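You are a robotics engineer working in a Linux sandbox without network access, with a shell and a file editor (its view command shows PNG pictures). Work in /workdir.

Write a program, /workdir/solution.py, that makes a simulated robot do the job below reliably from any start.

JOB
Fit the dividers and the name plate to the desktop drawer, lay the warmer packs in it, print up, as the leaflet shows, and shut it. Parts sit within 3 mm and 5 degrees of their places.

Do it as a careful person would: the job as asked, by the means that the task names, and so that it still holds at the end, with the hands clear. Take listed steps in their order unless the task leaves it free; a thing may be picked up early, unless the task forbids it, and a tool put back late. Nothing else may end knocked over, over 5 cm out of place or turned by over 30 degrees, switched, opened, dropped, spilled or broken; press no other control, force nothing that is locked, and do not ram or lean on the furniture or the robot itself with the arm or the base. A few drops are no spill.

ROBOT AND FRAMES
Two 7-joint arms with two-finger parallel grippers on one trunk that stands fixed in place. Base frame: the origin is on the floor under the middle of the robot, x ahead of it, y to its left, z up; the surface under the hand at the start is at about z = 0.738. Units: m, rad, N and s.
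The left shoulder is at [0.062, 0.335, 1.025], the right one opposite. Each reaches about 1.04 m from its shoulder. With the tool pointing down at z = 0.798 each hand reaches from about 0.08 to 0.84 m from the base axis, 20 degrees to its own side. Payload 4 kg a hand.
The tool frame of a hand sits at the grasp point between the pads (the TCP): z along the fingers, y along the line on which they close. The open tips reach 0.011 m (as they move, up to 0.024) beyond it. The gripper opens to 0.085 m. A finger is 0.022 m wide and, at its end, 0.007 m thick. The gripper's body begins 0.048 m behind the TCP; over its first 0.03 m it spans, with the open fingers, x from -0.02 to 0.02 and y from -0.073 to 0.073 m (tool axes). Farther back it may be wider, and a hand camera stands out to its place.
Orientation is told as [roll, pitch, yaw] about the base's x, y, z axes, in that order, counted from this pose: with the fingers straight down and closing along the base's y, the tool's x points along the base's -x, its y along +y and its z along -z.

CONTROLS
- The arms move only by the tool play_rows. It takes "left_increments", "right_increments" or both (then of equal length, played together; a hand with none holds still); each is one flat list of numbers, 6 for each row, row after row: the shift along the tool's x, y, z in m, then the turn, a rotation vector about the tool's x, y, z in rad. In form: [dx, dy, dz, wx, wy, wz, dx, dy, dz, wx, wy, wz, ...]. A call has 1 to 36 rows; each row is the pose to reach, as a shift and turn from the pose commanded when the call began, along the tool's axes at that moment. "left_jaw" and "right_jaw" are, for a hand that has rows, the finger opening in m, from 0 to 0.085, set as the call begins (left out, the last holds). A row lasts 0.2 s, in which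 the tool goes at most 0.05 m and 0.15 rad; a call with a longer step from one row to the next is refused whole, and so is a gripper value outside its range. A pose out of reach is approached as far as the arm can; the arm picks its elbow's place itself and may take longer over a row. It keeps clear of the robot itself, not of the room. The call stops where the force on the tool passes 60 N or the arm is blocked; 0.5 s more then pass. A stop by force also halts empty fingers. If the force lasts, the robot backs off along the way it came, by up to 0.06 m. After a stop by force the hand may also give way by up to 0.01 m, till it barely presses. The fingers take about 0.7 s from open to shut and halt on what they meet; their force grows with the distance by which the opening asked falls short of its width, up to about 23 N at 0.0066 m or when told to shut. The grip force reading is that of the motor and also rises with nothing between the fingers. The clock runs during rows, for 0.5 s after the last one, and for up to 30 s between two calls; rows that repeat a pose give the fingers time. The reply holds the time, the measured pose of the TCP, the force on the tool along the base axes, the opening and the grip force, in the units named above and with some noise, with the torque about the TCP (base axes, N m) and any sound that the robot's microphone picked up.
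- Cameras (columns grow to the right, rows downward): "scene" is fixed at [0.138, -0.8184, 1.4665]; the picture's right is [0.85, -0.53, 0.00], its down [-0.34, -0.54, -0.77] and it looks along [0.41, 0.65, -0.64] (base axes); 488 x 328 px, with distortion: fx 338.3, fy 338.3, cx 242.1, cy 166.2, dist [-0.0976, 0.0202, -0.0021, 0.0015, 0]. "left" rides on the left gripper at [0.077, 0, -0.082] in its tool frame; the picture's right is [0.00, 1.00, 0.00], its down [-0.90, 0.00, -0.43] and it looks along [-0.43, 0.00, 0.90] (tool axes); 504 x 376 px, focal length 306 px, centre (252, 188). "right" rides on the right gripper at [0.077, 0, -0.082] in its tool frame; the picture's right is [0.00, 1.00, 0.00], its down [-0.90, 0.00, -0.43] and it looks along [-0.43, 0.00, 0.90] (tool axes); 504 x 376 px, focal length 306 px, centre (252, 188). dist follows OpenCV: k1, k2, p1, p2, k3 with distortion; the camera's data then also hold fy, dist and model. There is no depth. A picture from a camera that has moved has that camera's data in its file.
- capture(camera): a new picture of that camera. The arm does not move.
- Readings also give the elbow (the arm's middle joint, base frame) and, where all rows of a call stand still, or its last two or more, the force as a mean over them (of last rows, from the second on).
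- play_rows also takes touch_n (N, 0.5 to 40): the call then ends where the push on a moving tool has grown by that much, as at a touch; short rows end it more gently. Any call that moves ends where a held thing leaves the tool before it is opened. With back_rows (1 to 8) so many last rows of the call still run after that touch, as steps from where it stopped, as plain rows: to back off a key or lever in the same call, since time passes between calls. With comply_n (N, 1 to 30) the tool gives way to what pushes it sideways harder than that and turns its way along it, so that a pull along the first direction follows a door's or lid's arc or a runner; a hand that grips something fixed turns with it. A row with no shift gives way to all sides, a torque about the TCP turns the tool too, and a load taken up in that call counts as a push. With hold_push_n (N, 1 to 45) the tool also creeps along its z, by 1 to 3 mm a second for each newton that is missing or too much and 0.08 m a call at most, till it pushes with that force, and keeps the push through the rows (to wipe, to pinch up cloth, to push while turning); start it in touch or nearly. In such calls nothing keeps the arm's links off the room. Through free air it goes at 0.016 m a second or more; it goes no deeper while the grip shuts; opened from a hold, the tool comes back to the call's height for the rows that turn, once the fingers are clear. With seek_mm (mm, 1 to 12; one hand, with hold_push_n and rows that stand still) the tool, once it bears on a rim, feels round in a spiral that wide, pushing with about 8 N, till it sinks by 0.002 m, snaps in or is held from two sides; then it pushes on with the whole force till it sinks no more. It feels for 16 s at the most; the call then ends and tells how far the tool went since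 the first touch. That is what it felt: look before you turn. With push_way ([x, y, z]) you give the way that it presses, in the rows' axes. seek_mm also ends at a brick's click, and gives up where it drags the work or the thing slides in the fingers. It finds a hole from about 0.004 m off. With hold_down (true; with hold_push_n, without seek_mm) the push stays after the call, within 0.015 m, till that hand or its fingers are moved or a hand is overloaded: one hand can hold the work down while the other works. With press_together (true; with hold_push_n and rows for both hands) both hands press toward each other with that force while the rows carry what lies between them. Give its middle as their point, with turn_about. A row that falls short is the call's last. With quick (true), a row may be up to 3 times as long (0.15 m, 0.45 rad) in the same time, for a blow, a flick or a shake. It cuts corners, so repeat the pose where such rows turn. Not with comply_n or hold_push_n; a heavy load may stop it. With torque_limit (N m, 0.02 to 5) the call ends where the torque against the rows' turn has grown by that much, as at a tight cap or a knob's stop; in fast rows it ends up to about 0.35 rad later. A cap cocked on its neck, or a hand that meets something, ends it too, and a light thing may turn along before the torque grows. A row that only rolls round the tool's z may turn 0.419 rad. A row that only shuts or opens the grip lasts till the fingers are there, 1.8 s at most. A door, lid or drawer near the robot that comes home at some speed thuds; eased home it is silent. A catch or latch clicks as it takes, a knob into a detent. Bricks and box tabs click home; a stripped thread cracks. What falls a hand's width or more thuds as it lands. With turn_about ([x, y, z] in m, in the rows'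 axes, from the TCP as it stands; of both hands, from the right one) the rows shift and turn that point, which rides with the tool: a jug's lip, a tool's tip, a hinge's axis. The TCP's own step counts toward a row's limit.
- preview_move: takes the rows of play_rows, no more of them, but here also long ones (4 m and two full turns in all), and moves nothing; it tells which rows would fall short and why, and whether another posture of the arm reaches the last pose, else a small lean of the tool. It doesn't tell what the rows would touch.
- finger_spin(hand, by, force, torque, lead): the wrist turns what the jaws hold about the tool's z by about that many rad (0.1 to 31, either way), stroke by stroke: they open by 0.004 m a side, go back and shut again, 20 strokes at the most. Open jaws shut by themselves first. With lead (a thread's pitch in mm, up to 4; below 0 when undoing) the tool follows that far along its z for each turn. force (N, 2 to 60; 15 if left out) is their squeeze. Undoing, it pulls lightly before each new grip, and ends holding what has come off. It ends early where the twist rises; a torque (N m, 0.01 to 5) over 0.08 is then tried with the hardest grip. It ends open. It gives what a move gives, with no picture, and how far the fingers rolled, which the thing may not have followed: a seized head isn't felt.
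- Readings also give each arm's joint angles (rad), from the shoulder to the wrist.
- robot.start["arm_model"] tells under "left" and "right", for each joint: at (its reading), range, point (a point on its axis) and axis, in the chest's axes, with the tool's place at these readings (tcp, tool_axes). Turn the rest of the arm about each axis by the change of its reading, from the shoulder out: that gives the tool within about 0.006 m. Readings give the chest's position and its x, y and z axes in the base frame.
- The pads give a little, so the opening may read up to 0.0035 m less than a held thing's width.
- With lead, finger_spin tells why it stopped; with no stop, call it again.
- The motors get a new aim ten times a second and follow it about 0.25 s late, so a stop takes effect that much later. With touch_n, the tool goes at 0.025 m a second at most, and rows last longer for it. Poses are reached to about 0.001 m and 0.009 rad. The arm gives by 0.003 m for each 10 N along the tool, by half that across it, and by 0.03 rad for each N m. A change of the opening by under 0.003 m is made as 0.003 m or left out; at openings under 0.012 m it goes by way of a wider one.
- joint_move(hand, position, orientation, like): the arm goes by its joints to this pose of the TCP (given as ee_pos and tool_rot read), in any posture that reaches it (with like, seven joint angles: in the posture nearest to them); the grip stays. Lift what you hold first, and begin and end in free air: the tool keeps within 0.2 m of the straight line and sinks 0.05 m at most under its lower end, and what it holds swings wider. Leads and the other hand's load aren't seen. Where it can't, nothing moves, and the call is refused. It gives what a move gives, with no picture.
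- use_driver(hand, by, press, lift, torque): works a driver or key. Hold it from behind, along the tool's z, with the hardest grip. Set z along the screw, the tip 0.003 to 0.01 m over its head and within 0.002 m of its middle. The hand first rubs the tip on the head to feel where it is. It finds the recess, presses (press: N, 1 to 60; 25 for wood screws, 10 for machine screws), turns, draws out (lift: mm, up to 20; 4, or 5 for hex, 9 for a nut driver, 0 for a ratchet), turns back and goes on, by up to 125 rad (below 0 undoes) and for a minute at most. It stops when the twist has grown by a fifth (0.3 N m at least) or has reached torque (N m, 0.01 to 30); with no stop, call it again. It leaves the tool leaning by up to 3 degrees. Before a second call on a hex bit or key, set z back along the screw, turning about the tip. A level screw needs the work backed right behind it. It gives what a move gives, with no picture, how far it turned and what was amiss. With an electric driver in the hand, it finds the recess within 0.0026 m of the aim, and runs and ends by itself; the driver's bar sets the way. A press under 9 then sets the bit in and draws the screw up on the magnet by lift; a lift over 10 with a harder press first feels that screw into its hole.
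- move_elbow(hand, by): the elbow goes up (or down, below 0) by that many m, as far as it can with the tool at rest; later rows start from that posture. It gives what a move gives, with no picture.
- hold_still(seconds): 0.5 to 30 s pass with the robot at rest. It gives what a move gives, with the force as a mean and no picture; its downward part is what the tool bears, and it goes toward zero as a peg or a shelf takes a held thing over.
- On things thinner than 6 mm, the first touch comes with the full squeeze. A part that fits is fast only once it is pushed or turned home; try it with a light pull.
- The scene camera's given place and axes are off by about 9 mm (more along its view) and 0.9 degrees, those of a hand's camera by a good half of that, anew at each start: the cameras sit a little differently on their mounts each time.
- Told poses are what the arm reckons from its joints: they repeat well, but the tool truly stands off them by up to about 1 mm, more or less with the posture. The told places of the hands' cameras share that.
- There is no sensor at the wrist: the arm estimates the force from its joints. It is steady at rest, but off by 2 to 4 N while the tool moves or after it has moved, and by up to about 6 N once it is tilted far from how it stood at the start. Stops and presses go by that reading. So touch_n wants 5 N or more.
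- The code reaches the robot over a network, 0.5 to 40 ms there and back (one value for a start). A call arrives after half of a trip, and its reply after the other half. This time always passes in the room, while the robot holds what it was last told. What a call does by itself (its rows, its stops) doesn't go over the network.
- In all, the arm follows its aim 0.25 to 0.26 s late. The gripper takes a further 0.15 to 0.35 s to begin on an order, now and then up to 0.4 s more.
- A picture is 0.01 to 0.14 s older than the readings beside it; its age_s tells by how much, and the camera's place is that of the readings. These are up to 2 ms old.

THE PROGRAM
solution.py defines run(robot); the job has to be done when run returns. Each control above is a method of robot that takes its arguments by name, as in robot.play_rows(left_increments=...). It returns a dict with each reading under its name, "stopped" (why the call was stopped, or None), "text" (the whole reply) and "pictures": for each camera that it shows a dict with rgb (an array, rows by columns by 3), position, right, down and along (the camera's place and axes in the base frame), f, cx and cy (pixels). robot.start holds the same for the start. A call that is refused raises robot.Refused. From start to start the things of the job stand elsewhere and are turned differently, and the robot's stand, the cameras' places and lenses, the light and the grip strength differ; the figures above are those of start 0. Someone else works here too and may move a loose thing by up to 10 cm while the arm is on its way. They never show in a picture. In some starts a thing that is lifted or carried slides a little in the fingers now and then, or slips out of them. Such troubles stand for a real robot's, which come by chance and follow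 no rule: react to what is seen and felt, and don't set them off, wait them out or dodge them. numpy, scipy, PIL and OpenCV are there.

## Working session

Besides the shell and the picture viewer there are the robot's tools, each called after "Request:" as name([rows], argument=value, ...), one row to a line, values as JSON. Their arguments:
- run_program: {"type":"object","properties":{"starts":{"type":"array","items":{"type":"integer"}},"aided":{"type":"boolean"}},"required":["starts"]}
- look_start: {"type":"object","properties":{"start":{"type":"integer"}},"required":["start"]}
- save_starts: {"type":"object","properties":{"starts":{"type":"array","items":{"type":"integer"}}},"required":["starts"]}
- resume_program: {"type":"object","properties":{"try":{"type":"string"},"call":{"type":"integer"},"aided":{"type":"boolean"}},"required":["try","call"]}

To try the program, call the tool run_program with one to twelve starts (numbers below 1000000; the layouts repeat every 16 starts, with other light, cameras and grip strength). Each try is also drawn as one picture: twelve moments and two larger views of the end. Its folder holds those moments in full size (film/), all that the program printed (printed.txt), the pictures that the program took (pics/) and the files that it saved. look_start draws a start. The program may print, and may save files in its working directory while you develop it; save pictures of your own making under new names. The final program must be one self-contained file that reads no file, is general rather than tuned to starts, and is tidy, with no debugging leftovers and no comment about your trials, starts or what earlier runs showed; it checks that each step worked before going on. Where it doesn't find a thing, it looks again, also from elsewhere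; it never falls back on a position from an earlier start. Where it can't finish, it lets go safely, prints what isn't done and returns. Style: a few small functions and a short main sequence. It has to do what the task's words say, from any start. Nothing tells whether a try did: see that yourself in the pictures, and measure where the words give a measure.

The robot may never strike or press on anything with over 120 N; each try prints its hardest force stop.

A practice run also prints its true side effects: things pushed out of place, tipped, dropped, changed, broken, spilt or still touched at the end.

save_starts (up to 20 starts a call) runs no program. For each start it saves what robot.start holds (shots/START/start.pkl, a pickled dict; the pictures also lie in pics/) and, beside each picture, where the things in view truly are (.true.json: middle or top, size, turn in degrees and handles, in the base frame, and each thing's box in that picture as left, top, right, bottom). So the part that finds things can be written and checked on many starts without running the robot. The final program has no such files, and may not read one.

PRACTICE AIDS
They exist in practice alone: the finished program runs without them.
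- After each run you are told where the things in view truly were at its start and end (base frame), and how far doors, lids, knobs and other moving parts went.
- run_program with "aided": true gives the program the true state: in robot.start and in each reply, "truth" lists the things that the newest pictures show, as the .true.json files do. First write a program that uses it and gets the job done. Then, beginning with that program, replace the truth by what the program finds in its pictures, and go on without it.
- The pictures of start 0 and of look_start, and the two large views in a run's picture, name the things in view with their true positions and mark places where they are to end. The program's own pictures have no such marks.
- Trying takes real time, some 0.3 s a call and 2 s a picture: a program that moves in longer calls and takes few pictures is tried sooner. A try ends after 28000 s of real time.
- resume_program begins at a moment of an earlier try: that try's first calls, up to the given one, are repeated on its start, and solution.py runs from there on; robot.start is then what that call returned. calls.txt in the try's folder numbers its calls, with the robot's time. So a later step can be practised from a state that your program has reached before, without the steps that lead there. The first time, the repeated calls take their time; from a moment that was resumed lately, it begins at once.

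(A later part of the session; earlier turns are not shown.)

```bash
cd /workdir && python3 -c "
import json,glob
seen={}
for f in sorted(glob.glob('shots/*/pics/*.true.json')):
    for t in json.load(open(f))['things']:
        if t['name'] not in seen: seen[t['name']]=(f,t)
for k,v in seen.items(): print(k,v)
for s in (9,11):
  for t in json.load(open(f'shots/{s}/pics/000_scene.true.json'))['things']:
    if 'warmer' in t['name']: print(s,t['name'],t['centre'],t['yaw'],t['tilt'])
"
cat > lib_motion.py <<'EOF'
import numpy as np, cv2, pickle
from scipy.spatial.transform import Rotation as Rot
R0=np.diag([-1.,1,-1])
def rz(a): return Rot.from_euler('z',a).as_matrix()
def ry(a): return Rot.from_euler('y',a).as_matrix()
def rx(a): return Rot.from_euler('x',a).as_matrix()
class Arm:
    def __init__(s,robot,side):
        s.robot=robot; s.side=side; s.last=robot.start; s.sync()
    def meas(s):
        return np.array(s.last[s.side+'_ee_pos'],float), Rot.from_euler('xyz',s.last[s.side+'_tool_rot']).as_matrix()@R0
    def sync(s): s.p,s.R=s.meas()
    def force(s): return np.array(s.last[s.side+'_ft_force'])
    def play(s,poses,jaw=None,**kw):
        for i in range(0,len(poses),36):
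            ch=poses[i:i+36]; rows=[]
            for p,R in ch:
                rows+=list(s.R.T@(p-s.p))+list(Rot.from_matrix(s.R.T@R).as_rotvec())
            a={s.side+'_increments':[float(v) for v in rows]}
            if jaw is not None: a[s.side+'_jaw']=float(jaw)
            s.last=s.robot.play_rows(**a,**kw)
            s.p,s.R=ch[-1]
            if s.last['stopped']:
                print('stopped',s.last['stopped']); s.sync(); break
        return s.last
    def move(s,p,R=None,step=0.04,astep=0.12,hold=0,**kw):
        p=np.array(p,float); R=s.R if R is None else R
        w=Rot.from_matrix(s.R.T@R).as_rotvec()
        n=max(1,int(np.ceil(max(np.linalg.norm(p-s.p)/step,np.linalg.norm(w)/astep))))
        poses=[(s.p+(p-s.p)*k/n,s.R@Rot.from_rotvec(w*k/n).as_matrix()) for k in range(1,n+1)]
        return s.play(poses+[poses[-1]]*hold,**kw)
    def shot(s):
        r=s.robot.capture(camera=s.side); return r
    def view(s,target,dist,R):
        along=R@np.array([-0.428,0,0.9038]); cam=np.array(target)-dist*along
        s.move(cam-R@np.array([0.077,0,-0.082]),R,hold=1)
        return s.shot()
EOF
cat > ex1.py <<'EOF'
def run(robot):
    T={t['name']:t for t in robot.start['truth']} if isinstance(robot.start['truth'],list) else {t['name']:t for t in robot.start['truth']['things']}
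    L=Arm(robot,'left'); Rr=Arm(robot,'right')
    d=T['desktop drawer']; a=np.arctan2(-d['axis'][1],-d['axis'][0]); c=np.array(d['centre']); D=rz(a)
    shots=[]
    Rr.move([0.4,-0.5,1.06])
    r=L.move(L.p+[0,0,0.02]); print(r.keys()); print(r['text']); print(r['pictures'].keys())
    lf=c+D@np.array([0.50,0,0.13])
    shots.append(L.view(lf,0.42,D@ry(-0.5)@R0))
    for dy in (0.11,0,-0.11):
        for dz in (0.06,-0.05):
            shots.append(L.view(lf+D@np.array([dz*0.7,dy,dz+0.02]),0.24,D@ry(-0.5)@R0))
    print(shots[-1]['text'], shots[-1].get('truth'))
    pickle.dump(shots,open('ex1.pkl','wb'))
EOF
cat lib_motion.py ex1.py > solution.py
python3 - <<'EOF'
import pickle,numpy as np,cv2,json
# leaflet corners by two scene views (starts 1 and 7), in the drawer's frame
def ray(s,uv):
    p=pickle.load(open(f'/workdir/shots/{s}/start.pkl','rb'))['pictures']['scene']
    K=np.array([[p['f'],0,p['cx']],[0,p['fy'],p['cy']],[0,0,1]])
    x=cv2.undistortPoints(np.array([[uv]],float),K,p['dist'])[0,0]
    d=p['right']*x[0]+p['down']*x[1]+p['along']
    t=[t for t in json.load(open(f'/workdir/shots/{s}/pics/000_scene.true.json'))['things'] if t['name']=='desktop drawer'][0]
    h=np.array(t['centre'])-np.array(t['handles'][0]); a=np.arctan2(h[1],h[0]); D=np.array([[np.cos(a),-np.sin(a),0],[np.sin(a),np.cos(a),0],[0,0,1]])
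    return D.T@(p['position']-np.array(t['centre']))-[t['now']-0.195,0,0],D.T@d/np.linalg.norm(d)
def tri(*rs):
    A=sum(np.eye(3)-np.outer(d,d) for o,d in rs); b=sum((np.eye(3)-np.outer(d,d))@o for o,d in rs); return np.linalg.solve(A,b)
print(tri(ray(1,(859-488,65)),ray(7,(525-488,772-656))))
print(tri(ray(1,(957-488,129)),ray(7,(596-488,709-656))))
EOF
```

```text
long divider ('shots/0/pics/000_left.true.json', {'name': 'long divider', 'centre': [0.632, 0.156, 0.76], 'size': [0.359, 0.004, 0.032], 'yaw': -13.0, 'tilt': 0, 'foot_top_z': [0.744, 0.776], 'box': [294, 29, 393, 274]})
short divider ('shots/0/pics/000_left.true.json', {'name': 'short divider', 'centre': [0.562, 0.209, 0.76], 'size': [0.189, 0.004, 0.032], 'yaw': -13.0, 'tilt': 0, 'foot_top_z': [0.744, 0.776], 'box': [349, 42, 420, 189]})
name plate ('shots/0/pics/000_left.true.json', {'name': 'name plate', 'centre': [0.721, 0.228, 0.762], 'size': [0.06, 0.003, 0.036], 'yaw': -103.0, 'tilt': 0, 'foot_top_z': [0.744, 0.78], 'box': [352, 214, 397, 235]})
foot warmer pack ('shots/0/pics/000_left.true.json', {'name': 'foot warmer pack', 'centre': [0.4, -0.358, 0.754], 'size': [0.056, 0.086, 0.02], 'yaw': -101.0, 'tilt': 0, 'foot_top_z': [0.744, 0.764]})
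hand warmer pack ('shots/0/pics/000_left.true.json', {'name': 'hand warmer pack', 'centre': [0.38, -0.443, 0.754], 'size': [0.056, 0.086, 0.02], 'yaw': -108.0, 'tilt': 0, 'foot_top_z': [0.744, 0.764]})
warmer tray ('shots/0/pics/000_left.true.json', {'name': 'warmer tray', 'centre': [0.524, -0.433, 0.743], 'size': [0.18, 0.385, 0.01], 'yaw': -104.0, 'tilt': 0, 'foot_top_z': [0.738, 0.748]})
desktop drawer ('shots/0/pics/000_left.true.json', {'name': 'desktop drawer', 'centre': [0.512, -0.102, 0.766], 'handles': [[0.416, -0.083, 0.774]], 'moves': 'slides', 'axis': [-0.98, 0.2, 0.0], 'now': 0.1948, 'shut_open': [0.0, 0.2], 'box': [0, 0, 314, 211]})
divider tray ('shots/0/pics/000_left.true.json', {'name': 'divider tray', 'centre': [0.646, 0.215, 0.747], 'size': [0.18, 0.385, 0.018], 'yaw': -103.0, 'tilt': 0, 'foot_top_z': [0.738, 0.756], 'box': [278, 14, 497, 280]})
desktop drawer unit ('shots/11/pics/000_left.true.json', {'name': 'desktop drawer unit', 'centre': [0.724, 0.031, 0.779], 'size': [0.4, 0.215, 0.072], 'yaw': -98.0, 'tilt': 0, 'foot_top_z': [0.743, 0.815], 'box': [57, 203, 318, 340]})
9 foot warmer pack [0.414, -0.236, 0.748] -98.0 0
9 foot warmer pack [0.487, -0.34, 0.748] -99.0 0
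9 foot warmer pack [0.577, -0.358, 0.748] 82.0 0
9 foot warmer pack [0.789, -0.298, 0.742] 167.0 0
9 hand warmer pack [0.397, -0.322, 0.748] -105.0 0
9 hand warmer pack [0.504, -0.254, 0.748] 77.0 0
9 hand warmer pack [0.594, -0.272, 0.748] -104.0 0
9 hand warmer pack [0.794, -0.436, 0.742] 6.0 0
9 warmer tray [0.541, -0.306, 0.737] -101.0 0
11 foot warmer pack [0.389, -0.215, 0.759] -93.0 0
11 foot warmer pack [0.472, -0.312, 0.759] -94.0 0
11 foot warmer pack [0.564, -0.321, 0.759] 87.0 0
11 foot warmer pack [0.664, -0.243, 0.759] -92.0 0
11 hand warmer pack [0.381, -0.303, 0.759] -100.0 0
11 hand warmer pack [0.481, -0.225, 0.759] 82.0 0
11 hand warmer pack [0.573, -0.234, 0.759] -99.0 0
11 hand warmer pack [0.752, -0.356, 0.756] -139.0 4
11 warmer tray [0.522, -0.273, 0.748] -96.0 0
[0.52500377 0.13247346 0.27316599]
[ 0.51970998 -0.30348668  0.27934535]
```

```bash
cd /workdir && cat > ex1.py <<'EOF'
def run(robot):
    T={t['name']:t for t in robot.start['truth']} if isinstance(robot.start['truth'],list) else {t['name']:t for t in robot.start['truth']['things']}
    L=Arm(robot,'left'); Rr=Arm(robot,'right')
    d=T['desktop drawer']; a=np.arctan2(-d['axis'][1],-d['axis'][0]); c=np.array(d['centre']); D=rz(a)
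    shots=[]
    Rr.move([0.4,-0.5,1.06])
    r=L.move(L.p+[0,0,0.02]); print(r.keys()); print(r['text']); print(r['pictures'].keys())
    lf=c+D@np.array([0.45+d['now']-0.195,-0.085,0.15])
    V=D@ry(-0.5)@R0
    shots.append(L.view(lf,0.33,V))
    for dy in (0.12,0,-0.12):
        for dz in (0.06,-0.05):
            shots.append(L.view(lf+D@np.array([dz*0.6,dy,dz+0.0]),0.2,V))
    L.move(L.p+[-0.1,0,0.05])
    print(shots[-1]['text'], shots[-1].get('truth'))
    # drawer
    for dy in (-0.12,0,0.12):
        shots.append(L.view(c+D@np.array([0.07,dy,0.0]),0.22,D@R0))
    for dy in (0.12,0,-0.12):
        shots.append(L.view(c+D@np.array([-0.07,dy,0.03]),0.19,D@R0))
    shots.append(L.view(c+D@np.array([-0.07,-0.12,0.02]),0.17,D@ry(-0.4)@R0))
    L.move(L.p+[0,0,0.1])
    n=T['name plate']; Dn=rz(np.radians(n['yaw']+90))
    L.move(np.array(n['centre'])+[0,0,0.2],Dn@R0)
    shots.append(L.view(n['centre'],0.17,Dn@ry(-0.4)@R0))
    L.move(np.array(n['centre'])+[0,0,0.15],Dn@R0)
    n=T['long divider']
    shots.append(L.view(np.array(n['centre'])+Dn@[-0.08,0.08,0],0.22,Dn@rz(-np.pi/2)@ry(-0.3)@R0))
    shots.append(L.view(np.array(n['centre'])+Dn@[0.08,0.03,0],0.22,Dn@rz(-np.pi/2)@ry(-0.3)@R0))
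    pickle.dump(shots,open('ex1.pkl','wb'))
EOF
cat lib_motion.py ex1.py > solution.py
```

```text
(no output)
```

Request:
run_program(starts=[7], aided=true)

```text
start 7: the program ran to its end; ended at 45 s after 40 calls; force stops 0; side effects: none; picture: runs/003_start7/film.png
truly, at the start (base frame, m): long divider middle [0.586, 0.401, 0.764], turned 11.0 degrees; short divider middle [0.501, 0.42, 0.764], turned 11.0 degrees; short divider middle [0.495, 0.455, 0.764], turned 11.0 degrees; short divider middle [0.489, 0.489, 0.764], turned 11.0 degrees; name plate middle [0.639, 0.502, 0.766], turned -79.0 degrees; foot warmer pack middle [0.504, -0.173, 0.758], turned -82.0 degrees; foot warmer pack middle [0.604, -0.251, 0.758], turned -83.0 degrees; foot warmer pack middle [0.696, -0.243, 0.758], turned 98.0 degrees; foot warmer pack middle [0.779, -0.146, 0.758], turned -81.0 degrees; hand warmer pack middle [0.513, -0.26, 0.758], turned -89.0 degrees; hand warmer pack middle [0.596, -0.164, 0.758], turned 93.0 degrees; hand warmer pack middle [0.687, -0.155, 0.758], turned -88.0 degrees; hand warmer pack middle [0.787, -0.234, 0.758], turned -87.0 degrees; desktop drawer middle [0.555, 0.117, 0.77], slid to 0.1763 (shut 0.0, open 0.2); divider tray middle [0.575, 0.459, 0.751], turned -79.0 degrees; desktop drawer unit middle [0.771, 0.139, 0.778], turned -84.0 degrees
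truly, at the end (base frame, m): long divider middle [0.586, 0.401, 0.764], turned 10.0 degrees; short divider middle [0.501, 0.421, 0.764], turned 10.0 degrees; short divider middle [0.494, 0.456, 0.764], turned 10.0 degrees; short divider middle [0.489, 0.49, 0.764], turned 10.0 degrees; name plate middle [0.639, 0.502, 0.766], turned -80.0 degrees; foot warmer pack middle [0.504, -0.173, 0.758], turned -82.0 degrees; foot warmer pack middle [0.604, -0.251, 0.758], turned -83.0 degrees; foot warmer pack middle [0.696, -0.243, 0.758], turned 98.0 degrees; foot warmer pack middle [0.779, -0.146, 0.758], turned -81.0 degrees; hand warmer pack middle [0.513, -0.26, 0.758], turned -89.0 degrees; hand warmer pack middle [0.596, -0.164, 0.758], turned 93.0 degrees; hand warmer pack middle [0.687, -0.155, 0.758], turned -88.0 degrees; hand warmer pack middle [0.787, -0.234, 0.758], turned -87.0 degrees; divider tray middle [0.575, 0.46, 0.751], turned -80.0 degrees; desktop drawer middle [0.555, 0.117, 0.77], slid to 0.1763 (shut 0.0, open 0.2)
truly, parts that move: desktop drawer slides from 0 (shut) to 200 (open) mm: 176.3 at the start, 176.3 to 176.3 on the way, 176.3 at the end
osition: [0.0001, 0.0002, 1.0249]
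chest axes: [[1.0, 0.0, 0.0], [0.0, 1.0, 0.0], [0.0, 0.0, 1.0]]
dict_keys([])
taken [{'name': 'long divider', 'centre': [0.586, 0.401, 0.764], 'size': [0.359, 0.004, 0.032], 'yaw': 11.0, 'tilt': 0, 'foot_top_z': [0.748, 0.78]}, {'name': 'short divider', 'centre': [0.501, 0.42, 0.764], 'size': [0.189, 0.004, 0.032], 'yaw': 11.0, 'tilt': 0, 'foot_top_z': [0.748, 0.78]}, {'name': 'short divider', 'centre': [0.495, 0.455, 0.764], 'size': [0.189, 0.004, 0.032], 'yaw': 11.0, 'tilt': 0, 'foot_top_z': [0.748, 0.78]}, {'name': 'short divider', 'centre': [0.489, 0.489, 0.764], 'size': [0.189, 0.004, 0.032], 'yaw': 11.0, 'tilt': 0, 'foot_top_z': [0.748, 0.78]}, {'name': 'name plate', 'centre': [0.639, 0.502, 0.766], 'size': [0.06, 0.003, 0.036], 'yaw': -79.0, 'tilt': 0, 'foot_top_z': [0.748, 0.784]}, {'name': 'foot warmer pack', 'centre': [0.504, -0.173, 0.758], 'size': [0.056, 0.086, 0.02], 'yaw': -82.0, 'tilt': 0, 'foot_top_z': [0.748, 0.768]}, {'name': 'foot warmer pack', 'centre': [0.604, -0.251, 0.758], 'size': [0.056, 0.086, 0.02], 'yaw': -83.0, 'tilt': 0, 'foot_top_z': [0.748, 0.768]}, {'name': 'foot warmer pack', 'centre': [0.696, -0.243, 0.758], 'size': [0.056, 0.086, 0.02], 'yaw': 98.0, 'tilt': 0, 'foot_top_z': [0.748, 0.768]}, {'name': 'foot warmer pack', 'centre': [0.779, -0.146, 0.758], 'size': [0.056, 0.086, 0.02], 'yaw': -81.0, 'tilt': 0, 'foot_top_z': [0.748, 0.768]}, {'name': 'hand warmer pack', 'centre': [0.513, -0.26, 0.758], 'size': [0.056, 0.086, 0.02], 'yaw': -89.0, 'tilt': 0, 'foot_top_z': [0.748, 0.768]}, {'name': 'hand warmer pack', 'centre': [0.596, -0.164, 0.758], 'size': [0.056, 0.086, 0.02], 'yaw': 93.0, 'tilt': 0, 'foot_top_z': [0.748, 0.768]}, {'name': 'hand warmer pack', 'centre': [0.687, -0.155, 0.758], 'size': [0.056, 0.086, 0.02], 'yaw': -88.0, 'tilt':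 0, 'foot_top_z': [0.748, 0.768]}, {'name': 'hand warmer pack', 'centre': [0.787, -0.234, 0.758], 'size': [0.056, 0.086, 0.02], 'yaw': -87.0, 'tilt': 0, 'foot_top_z': [0.748, 0.768]}, {'name': 'warmer tray', 'centre': [0.646, -0.203, 0.747], 'size': [0.18, 0.385, 0.01], 'yaw': -85.0, 'tilt': 0, 'foot_top_z': [0.742, 0.752]}, {'name': 'desktop drawer unit', 'centre': [0.771, 0.139, 0.778], 'size': [0.4, 0.215, 0.072], 'yaw': -84.0, 'tilt': 0, 'foot_top_z': [0.742, 0.814]}, {'name': 'desktop drawer', 'centre': [0.555, 0.117, 0.77], 'handles': [[0.456, 0.108, 0.778]], 'moves': 'slides', 'axis': [-0.99, -0.1, 0.0], 'now': 0.1763, 'shut_open': [0.0, 0.2]}]
```

```bash
cd /workdir && ls runs/003_start7 runs/003_start7/pics | head -30; head -c 1500 runs/003_start7/printed.txt; cat > mont.py <<'EOF'
import sys,cv2,numpy as np,glob
def mont(files,out,cols=2,sc=1.5,rot=False):
    ims=[]
    for f in files:
        im=cv2.imread(f) if isinstance(f,str) else f
        if rot: im=im[::-1,::-1]
        im=cv2.resize(im,None,fx=sc,fy=sc,interpolation=cv2.INTER_CUBIC if sc>=1 else cv2.INTER_AREA)
        if isinstance(f,str): cv2.putText(im,f.split('/')[-1][:-4],(5,18),0,0.55,(0,255,255),1)
        ims.append(im)
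    H=max(i.shape[0] for i in ims); W=max(i.shape[1] for i in ims)
    ims=[cv2.copyMakeBorder(i,0,H-i.shape[0],0,W-i.shape[1],0) for i in ims]
    while len(ims)%cols: ims.append(ims[0]*0)
    cv2.imwrite(out,np.vstack([np.hstack(ims[i:i+cols]) for i in range(0,len(ims),cols)]))
EOF
python3 -c "
from mont import *
f=sorted(glob.glob('runs/003_start7/pics/*left.png')); print(f)
f=[x for x in f if '000' not in x]
mont(f[:1],'my/a.png',1,2.5,True)
mont(f[1:7],'my/b.png',2,1.6,True)
mont(f[7:13],'my/c.png',3,1.2,False)
mont(f[13:],'my/d.png',2,1.6,True)
"
```

```text
runs/003_start7:
calls.txt
ex1.pkl
film
film.png
pics
printed.txt
solution.py

runs/003_start7/pics:
000_left.json
000_left.png
000_right.json
000_right.png
000_scene.json
000_scene.png
005_left.json
005_left.png
007_left.json
007_left.png
009_left.json
009_left.png
012_left.json
012_left.png
014_left.json
014_left.png
016_left.json
016_left.png
019_left.json
019_left.png
dict_keys(['stopped', 'text', 'time', 'left_ee_pos', 'left_tool_rot', 'left_ft_force', 'left_torque', 'left_opening', 'left_grasp_force', 'left_joint angles', 'left_elbow', 'right_ee_pos', 'right_tool_rot', 'right_ft_force', 'right_torque', 'right_opening', 'right_grasp_force', 'right_joint angles', 'right_elbow', "left joints allow a turn about the tool's z of", 'chest position', 'chest axes', 'truth', 'pictures'])
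time: 4.4
left_ee_pos: [0.4902, 0.2342, 1.047]
left_tool_rot: [-0.002, 0.0, 0.0]
left_ft_force: [0.1, 0.0, -2.2]
left_torque: [-0.01, -0.02, -0.17]
left_opening: 0.0851
left_grasp_force: 0.1
left_joint angles: [-0.164, 0.379, -0.557, 1.447, 0.199, 1.372, 2.742]
left_elbow: [0.209, 0.3609, 1.4171]
right_ee_pos: [0.4005, -0.4985, 1.0601]
right_tool_rot: [0.002, 0.0, 0.0]
right_ft_force: [0.0, 0.9, 1.3]
right_torque: [-0.04, 0.02, -0.18]
right_opening: 0.0851
right_grasp_force: 0.0
right_joint angles: [-1.377, 0.518, -1.431, 1.592, 0.513, 1.484, 3.058]
right_elbow: [0.0891, -0.531, 1.3939]
left joints allow a turn about the tool's z of: [0.349, -6.283]
chest position: [0.0001, 0.0002, 1.0249]
chest axes: [[1.0, 0.0, 0.0], [0.0, 1.0, 0.0], [0.0, 0.0, 1.0]]
dict_keys([])
taken [{'name': 'long divider', 'centre': [0.586, 0.401, 0.764], 'size': [0.359, 0.004, 0.032], 'yaw': 11.0, 'tilt': 0, 'foot_top_z': [0.748, 0.78]}, {'name': 'short divider', 'centre': [0.501, 0.42, 0.764], 'size': [0.189, 0.004, 0.032], 'yaw': 11.0, 'tilt': 0, 'foot_top_z': [0.748, 0.78]}, {'name': '['runs/003_start7/pics/000_left.png', 'runs/003_start7/pics/005_left.png', 'runs/003_start7/pics/007_left.png', 'runs/003_start7/pics/009_left.png', 'runs/003_start7/pics/012_left.png', 'runs/003_start7/pics/014_left.png', 'runs/003_start7/pics/016_left.png', 'runs/003_start7/pics/019_left.png', 'runs/003_start7/pics/022_left.png', 'runs/003_start7/pics/024_left.png', 'runs/003_start7/pics/027_left.png', 'runs/003_start7/pics/029_left.png', 'runs/003_start7/pics/031_left.png', 'runs/003_start7/pics/033_left.png', 'runs/003_start7/pics/036_left.png', 'runs/003_start7/pics/041_left.png', 'runs/003_start7/pics/045_left.png', 'runs/003_start7/pics/047_left.png']
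```

View /workdir/my/a.png

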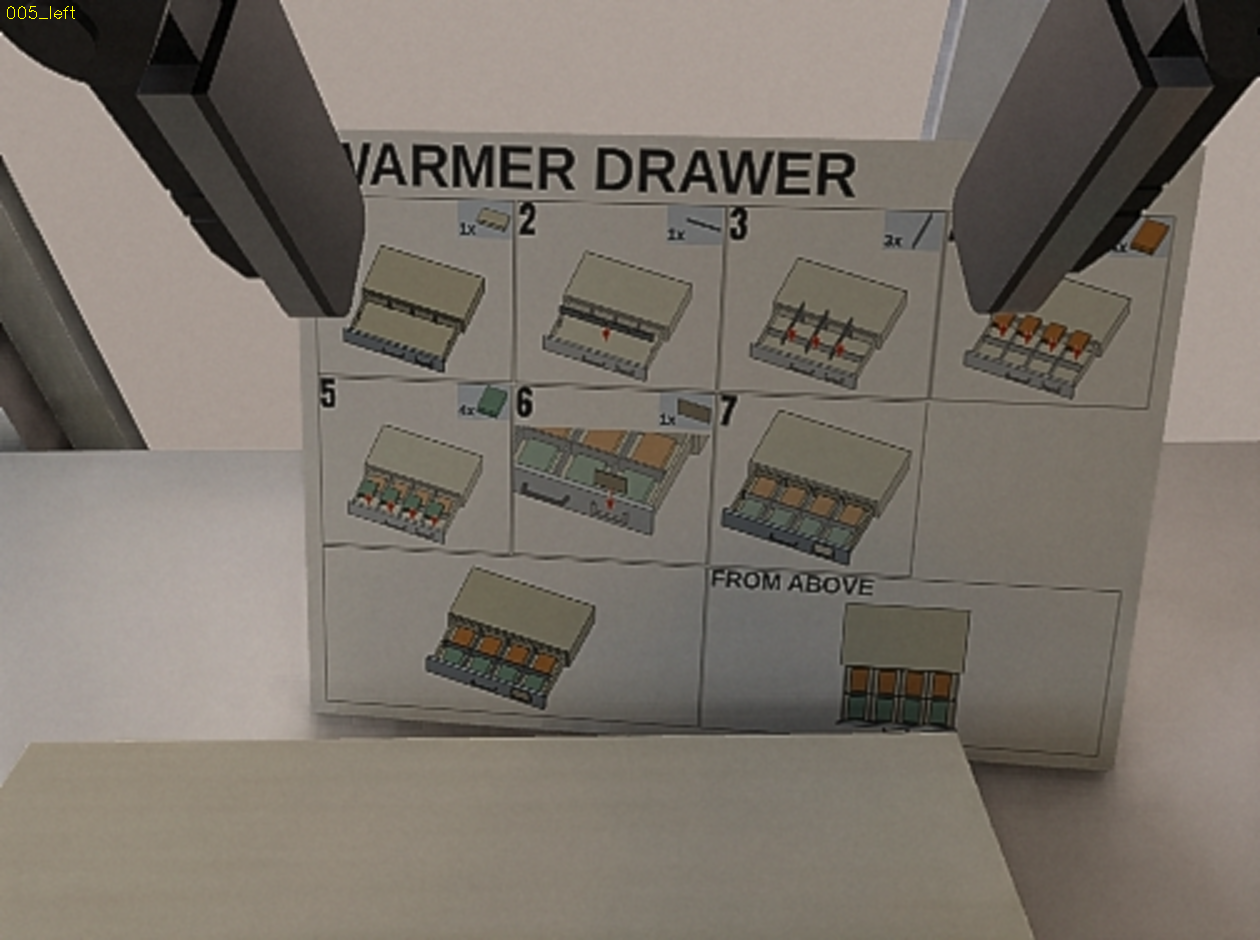

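View /workdir/my/b.png

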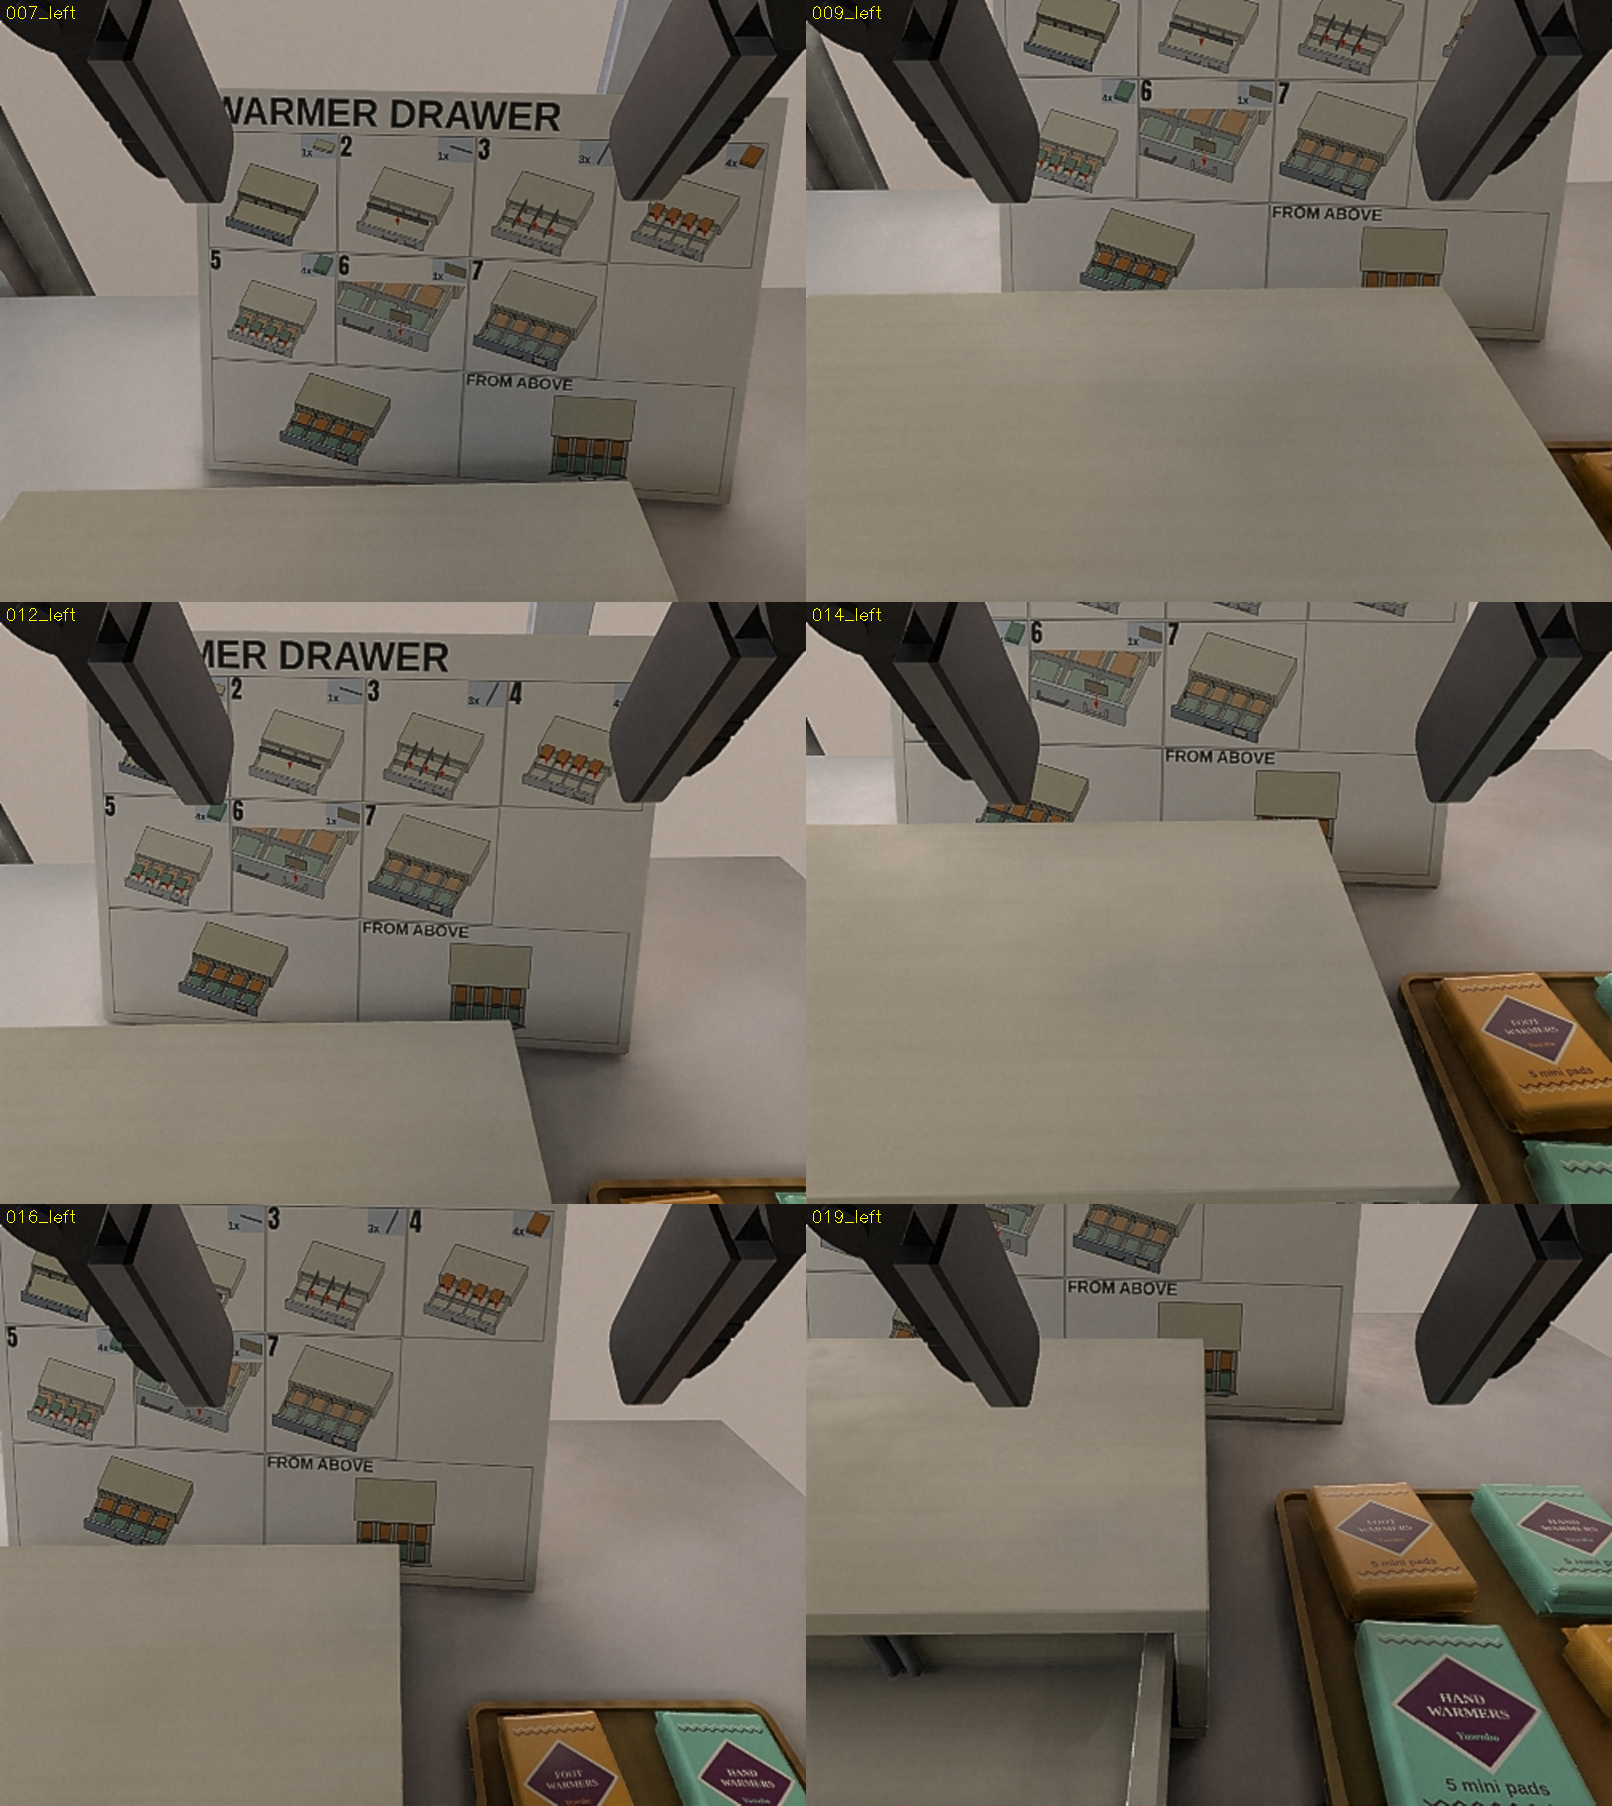

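View /workdir/my/c.png

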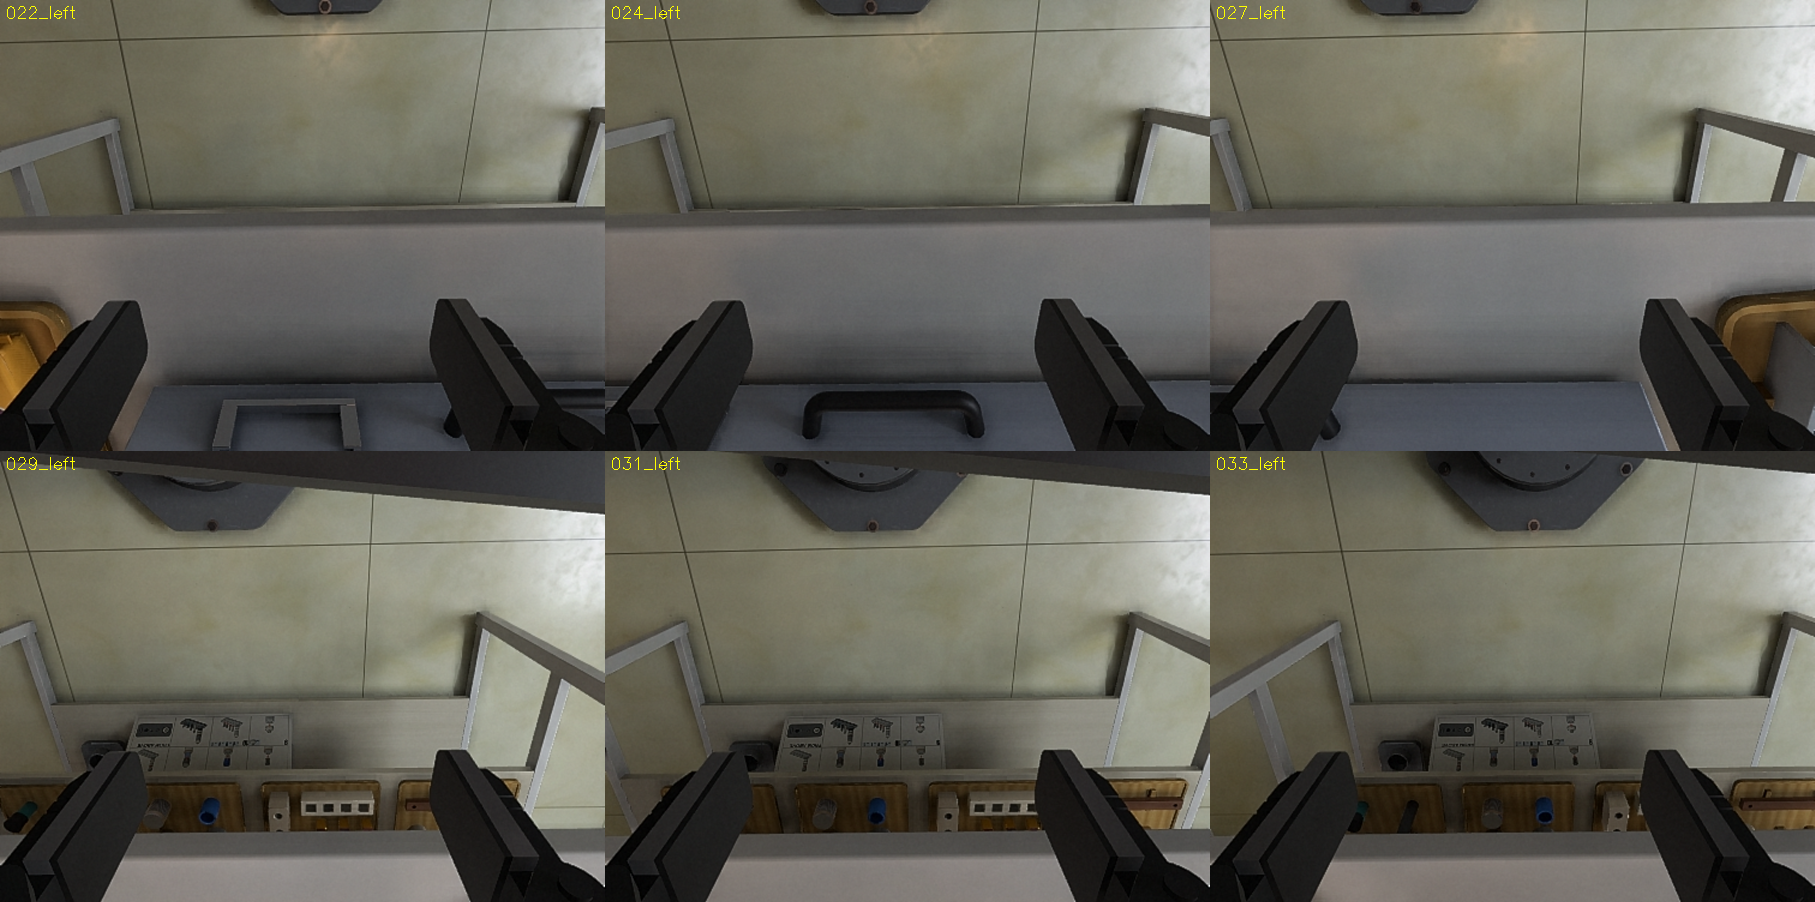

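View /workdir/my/d.png

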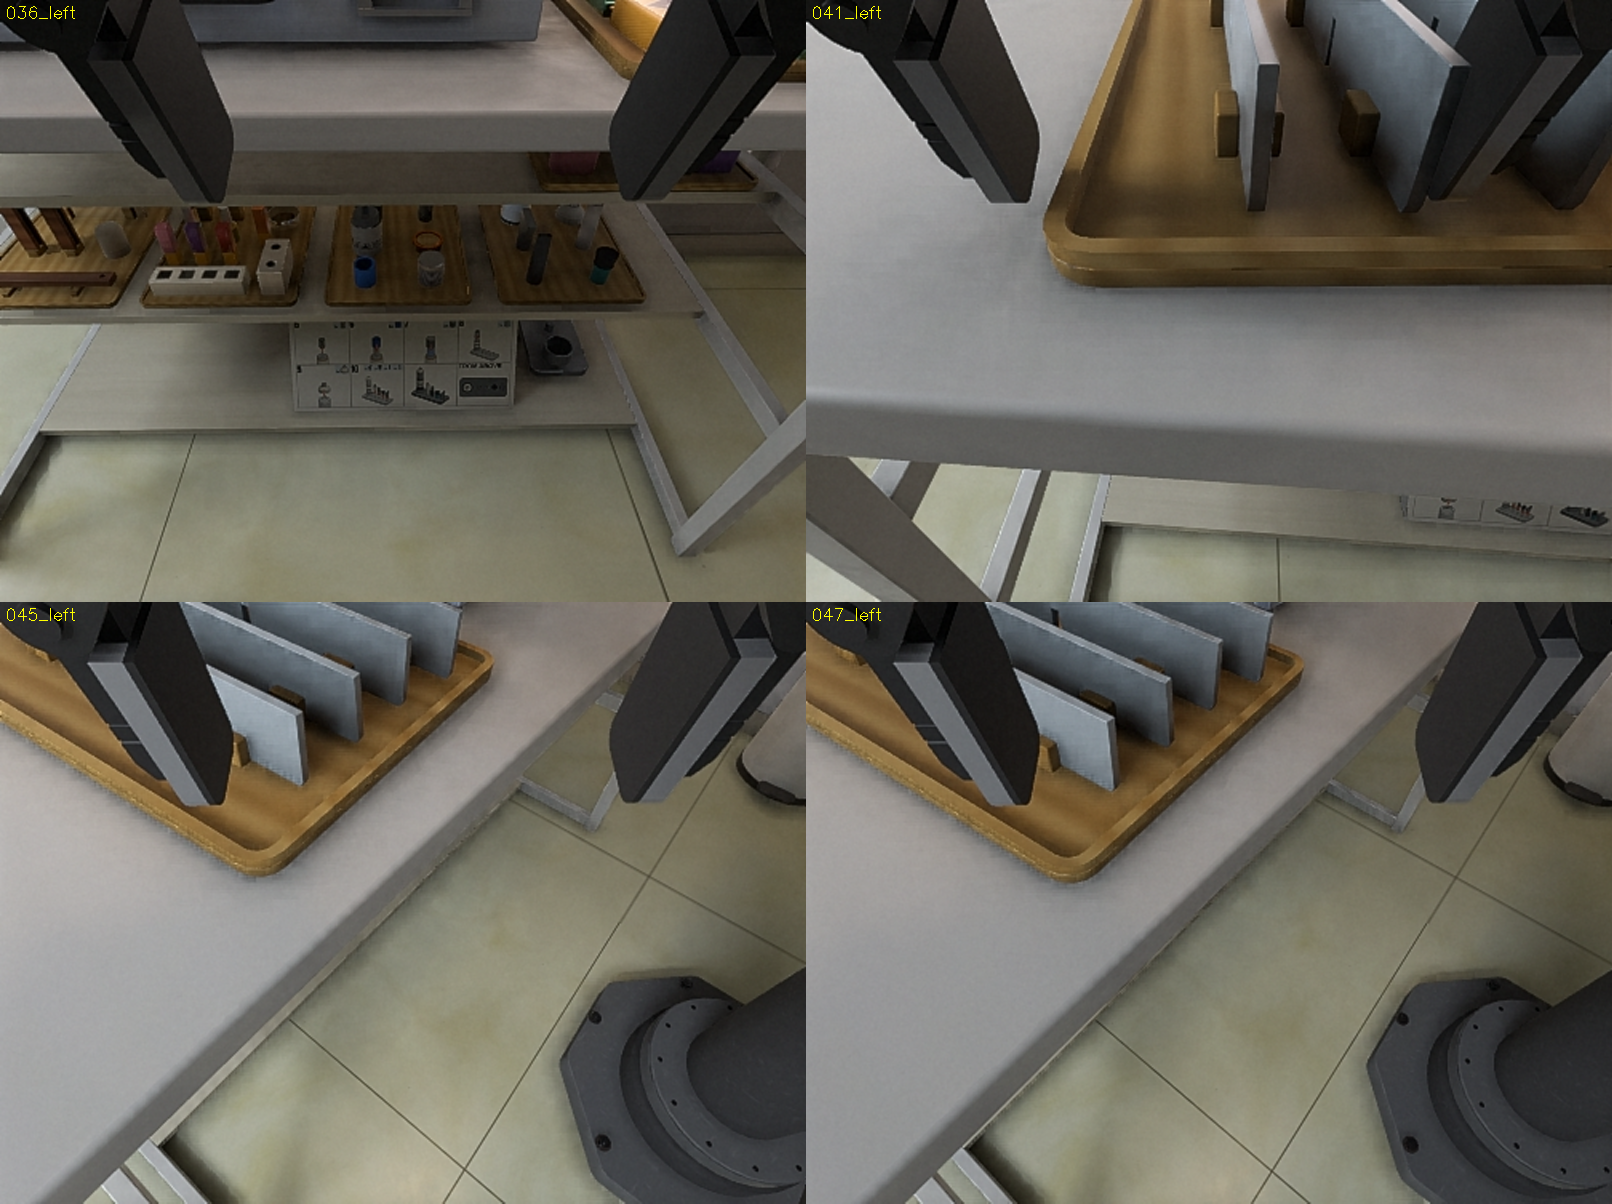

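```bash
cd /workdir && grep -a stopped runs/003_start7/printed.txt | cut -c1-300| tail -n +2; head -12 runs/003_start7/calls.txt | cut -c1-250
```

```text
1 3.7 s play_rows
2 4.4 s play_rows
3 7.3 s play_rows
4 7.4 s capture
5 8.3 s play_rows
6 8.3 s capture
7 10.3 s play_rows
8 10.3 s capture
9 12.4 s play_rows
10 12.4 s capture
11 14.4 s play_rows
12 14.4 s capture
```

Request:
save_starts(starts=[16,17,18,19,20,21,22,23,24,25,26,27,28,29,30,31,41,43,1000,777777])

```text
shots/16: start.pkl, pics/000_scene.true.json, pics/000_right.true.json, pics/000_left.true.json
shots/17: start.pkl, pics/000_scene.true.json, pics/000_right.true.json, pics/000_left.true.json
shots/18: start.pkl, pics/000_scene.true.json, pics/000_right.true.json, pics/000_left.true.json
shots/19: start.pkl, pics/000_scene.true.json, pics/000_right.true.json, pics/000_left.true.json
shots/20: start.pkl, pics/000_scene.true.json, pics/000_right.true.json, pics/000_left.true.json
shots/21: start.pkl, pics/000_scene.true.json, pics/000_right.true.json, pics/000_left.true.json
shots/22: start.pkl, pics/000_scene.true.json, pics/000_right.true.json, pics/000_left.true.json
shots/23: start.pkl, pics/000_scene.true.json, pics/000_right.true.json, pics/000_left.true.json
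shots/24: start.pkl, pics/000_scene.true.json, pics/000_right.true.json, pics/000_left.true.json
shots/25: start.pkl, pics/000_scene.true.json, pics/000_right.true.json, pics/000_left.true.json
shots/26: start.pkl, pics/000_scene.true.json, pics/000_right.true.json, pics/000_left.true.json
shots/27: start.pkl, pics/000_scene.true.json, pics/000_right.true.json, pics/000_left.true.json
shots/28: start.pkl, pics/000_scene.true.json, pics/000_right.true.json, pics/000_left.true.json
shots/29: start.pkl, pics/000_scene.true.json, pics/000_right.true.json, pics/000_left.true.json
shots/30: start.pkl, pics/000_scene.true.json, pics/000_right.true.json, pics/000_left.true.json
shots/31: start.pkl, pics/000_scene.true.json, pics/000_right.true.json, pics/000_left.true.json
shots/41: start.pkl, pics/000_scene.true.json, pics/000_right.true.json, pics/000_left.true.json
shots/43: start.pkl, pics/000_scene.true.json, pics/000_right.true.json, pics/000_left.true.json
shots/1000: start.pkl, pics/000_scene.true.json, pics/000_right.true.json, pics/000_left.true.json
shots/777777: start.pkl, pics/000_scene.true.json, pics/000_right.true.json, pics/000_left.true.json
```

```bash
cd /workdir && python3 -c "
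import json,pickle,numpy as np,glob
def things(s):
    out={}
    for f in glob.glob(f'shots/{s}/pics/*.true.json'):
        for t in json.load(open(f))['things']: out[(t['name'],tuple(t['centre']))]=t
    return list(out.values())
for s in list(range(32))+[41,43,1000,777777]:
    T=things(s); p=pickle.load(open(f'shots/{s}/start.pkl','rb'))
    d=[t for t in T if t['name']=='desktop drawer'][0]; w=[t for t in T if t['name']=='warmer tray'][0]
    off=[(t['name'][:4],t['centre'],t['yaw'],t['tilt']) for t in T if 'pack' in t['name'] and (abs(t['centre'][2]-w['centre'][2]-0.011)>0.0015 or t['tilt'])]
    print(s,d['centre'],d['now'],np.round(p['left_joint angles'],1)[[0,2,6]],np.round(p['right_joint angles'],1)[[0,2,6]],p['pictures']['left']['f'],p['pictures']['right']['f'],'dist' in p['pictures']['left'],off)
"
```

```text
0 [0.512, -0.102, 0.766] 0.1948 [ 0.4 -0.3  2.5] [ 0.8  1.4 -2.5] 306.5 306.5 False []
1 [0.545, 0.007, 0.763] 0.1899 [ 0.2 -0.5  2.5] [-0.2 -0.7  2.6] 306.5 306.5 False []
2 [0.525, -0.009, 0.776] 0.1832 [ 0.  -0.6  2.5] [-0.8 -1.3  2.7] 306.5 306.5 False []
3 [0.5, 0.043, 0.772] 0.1779 [-0.2 -0.8  2.6] [-0.4 -1.   2.5] 306.5 306.5 False []Traceback (most recent call last):
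  File "<string>", line 10, in <module>
    d=[t for t in T if t['name']=='desktop drawer'][0]; w=[t for t in T if t['name']=='warmer tray'][0]
                                                          ~~~~~~~~~~~~~~~~~~~~~~~~~~~~~~~~~~~~~~~~~~^^^
IndexError: list index out of range
```

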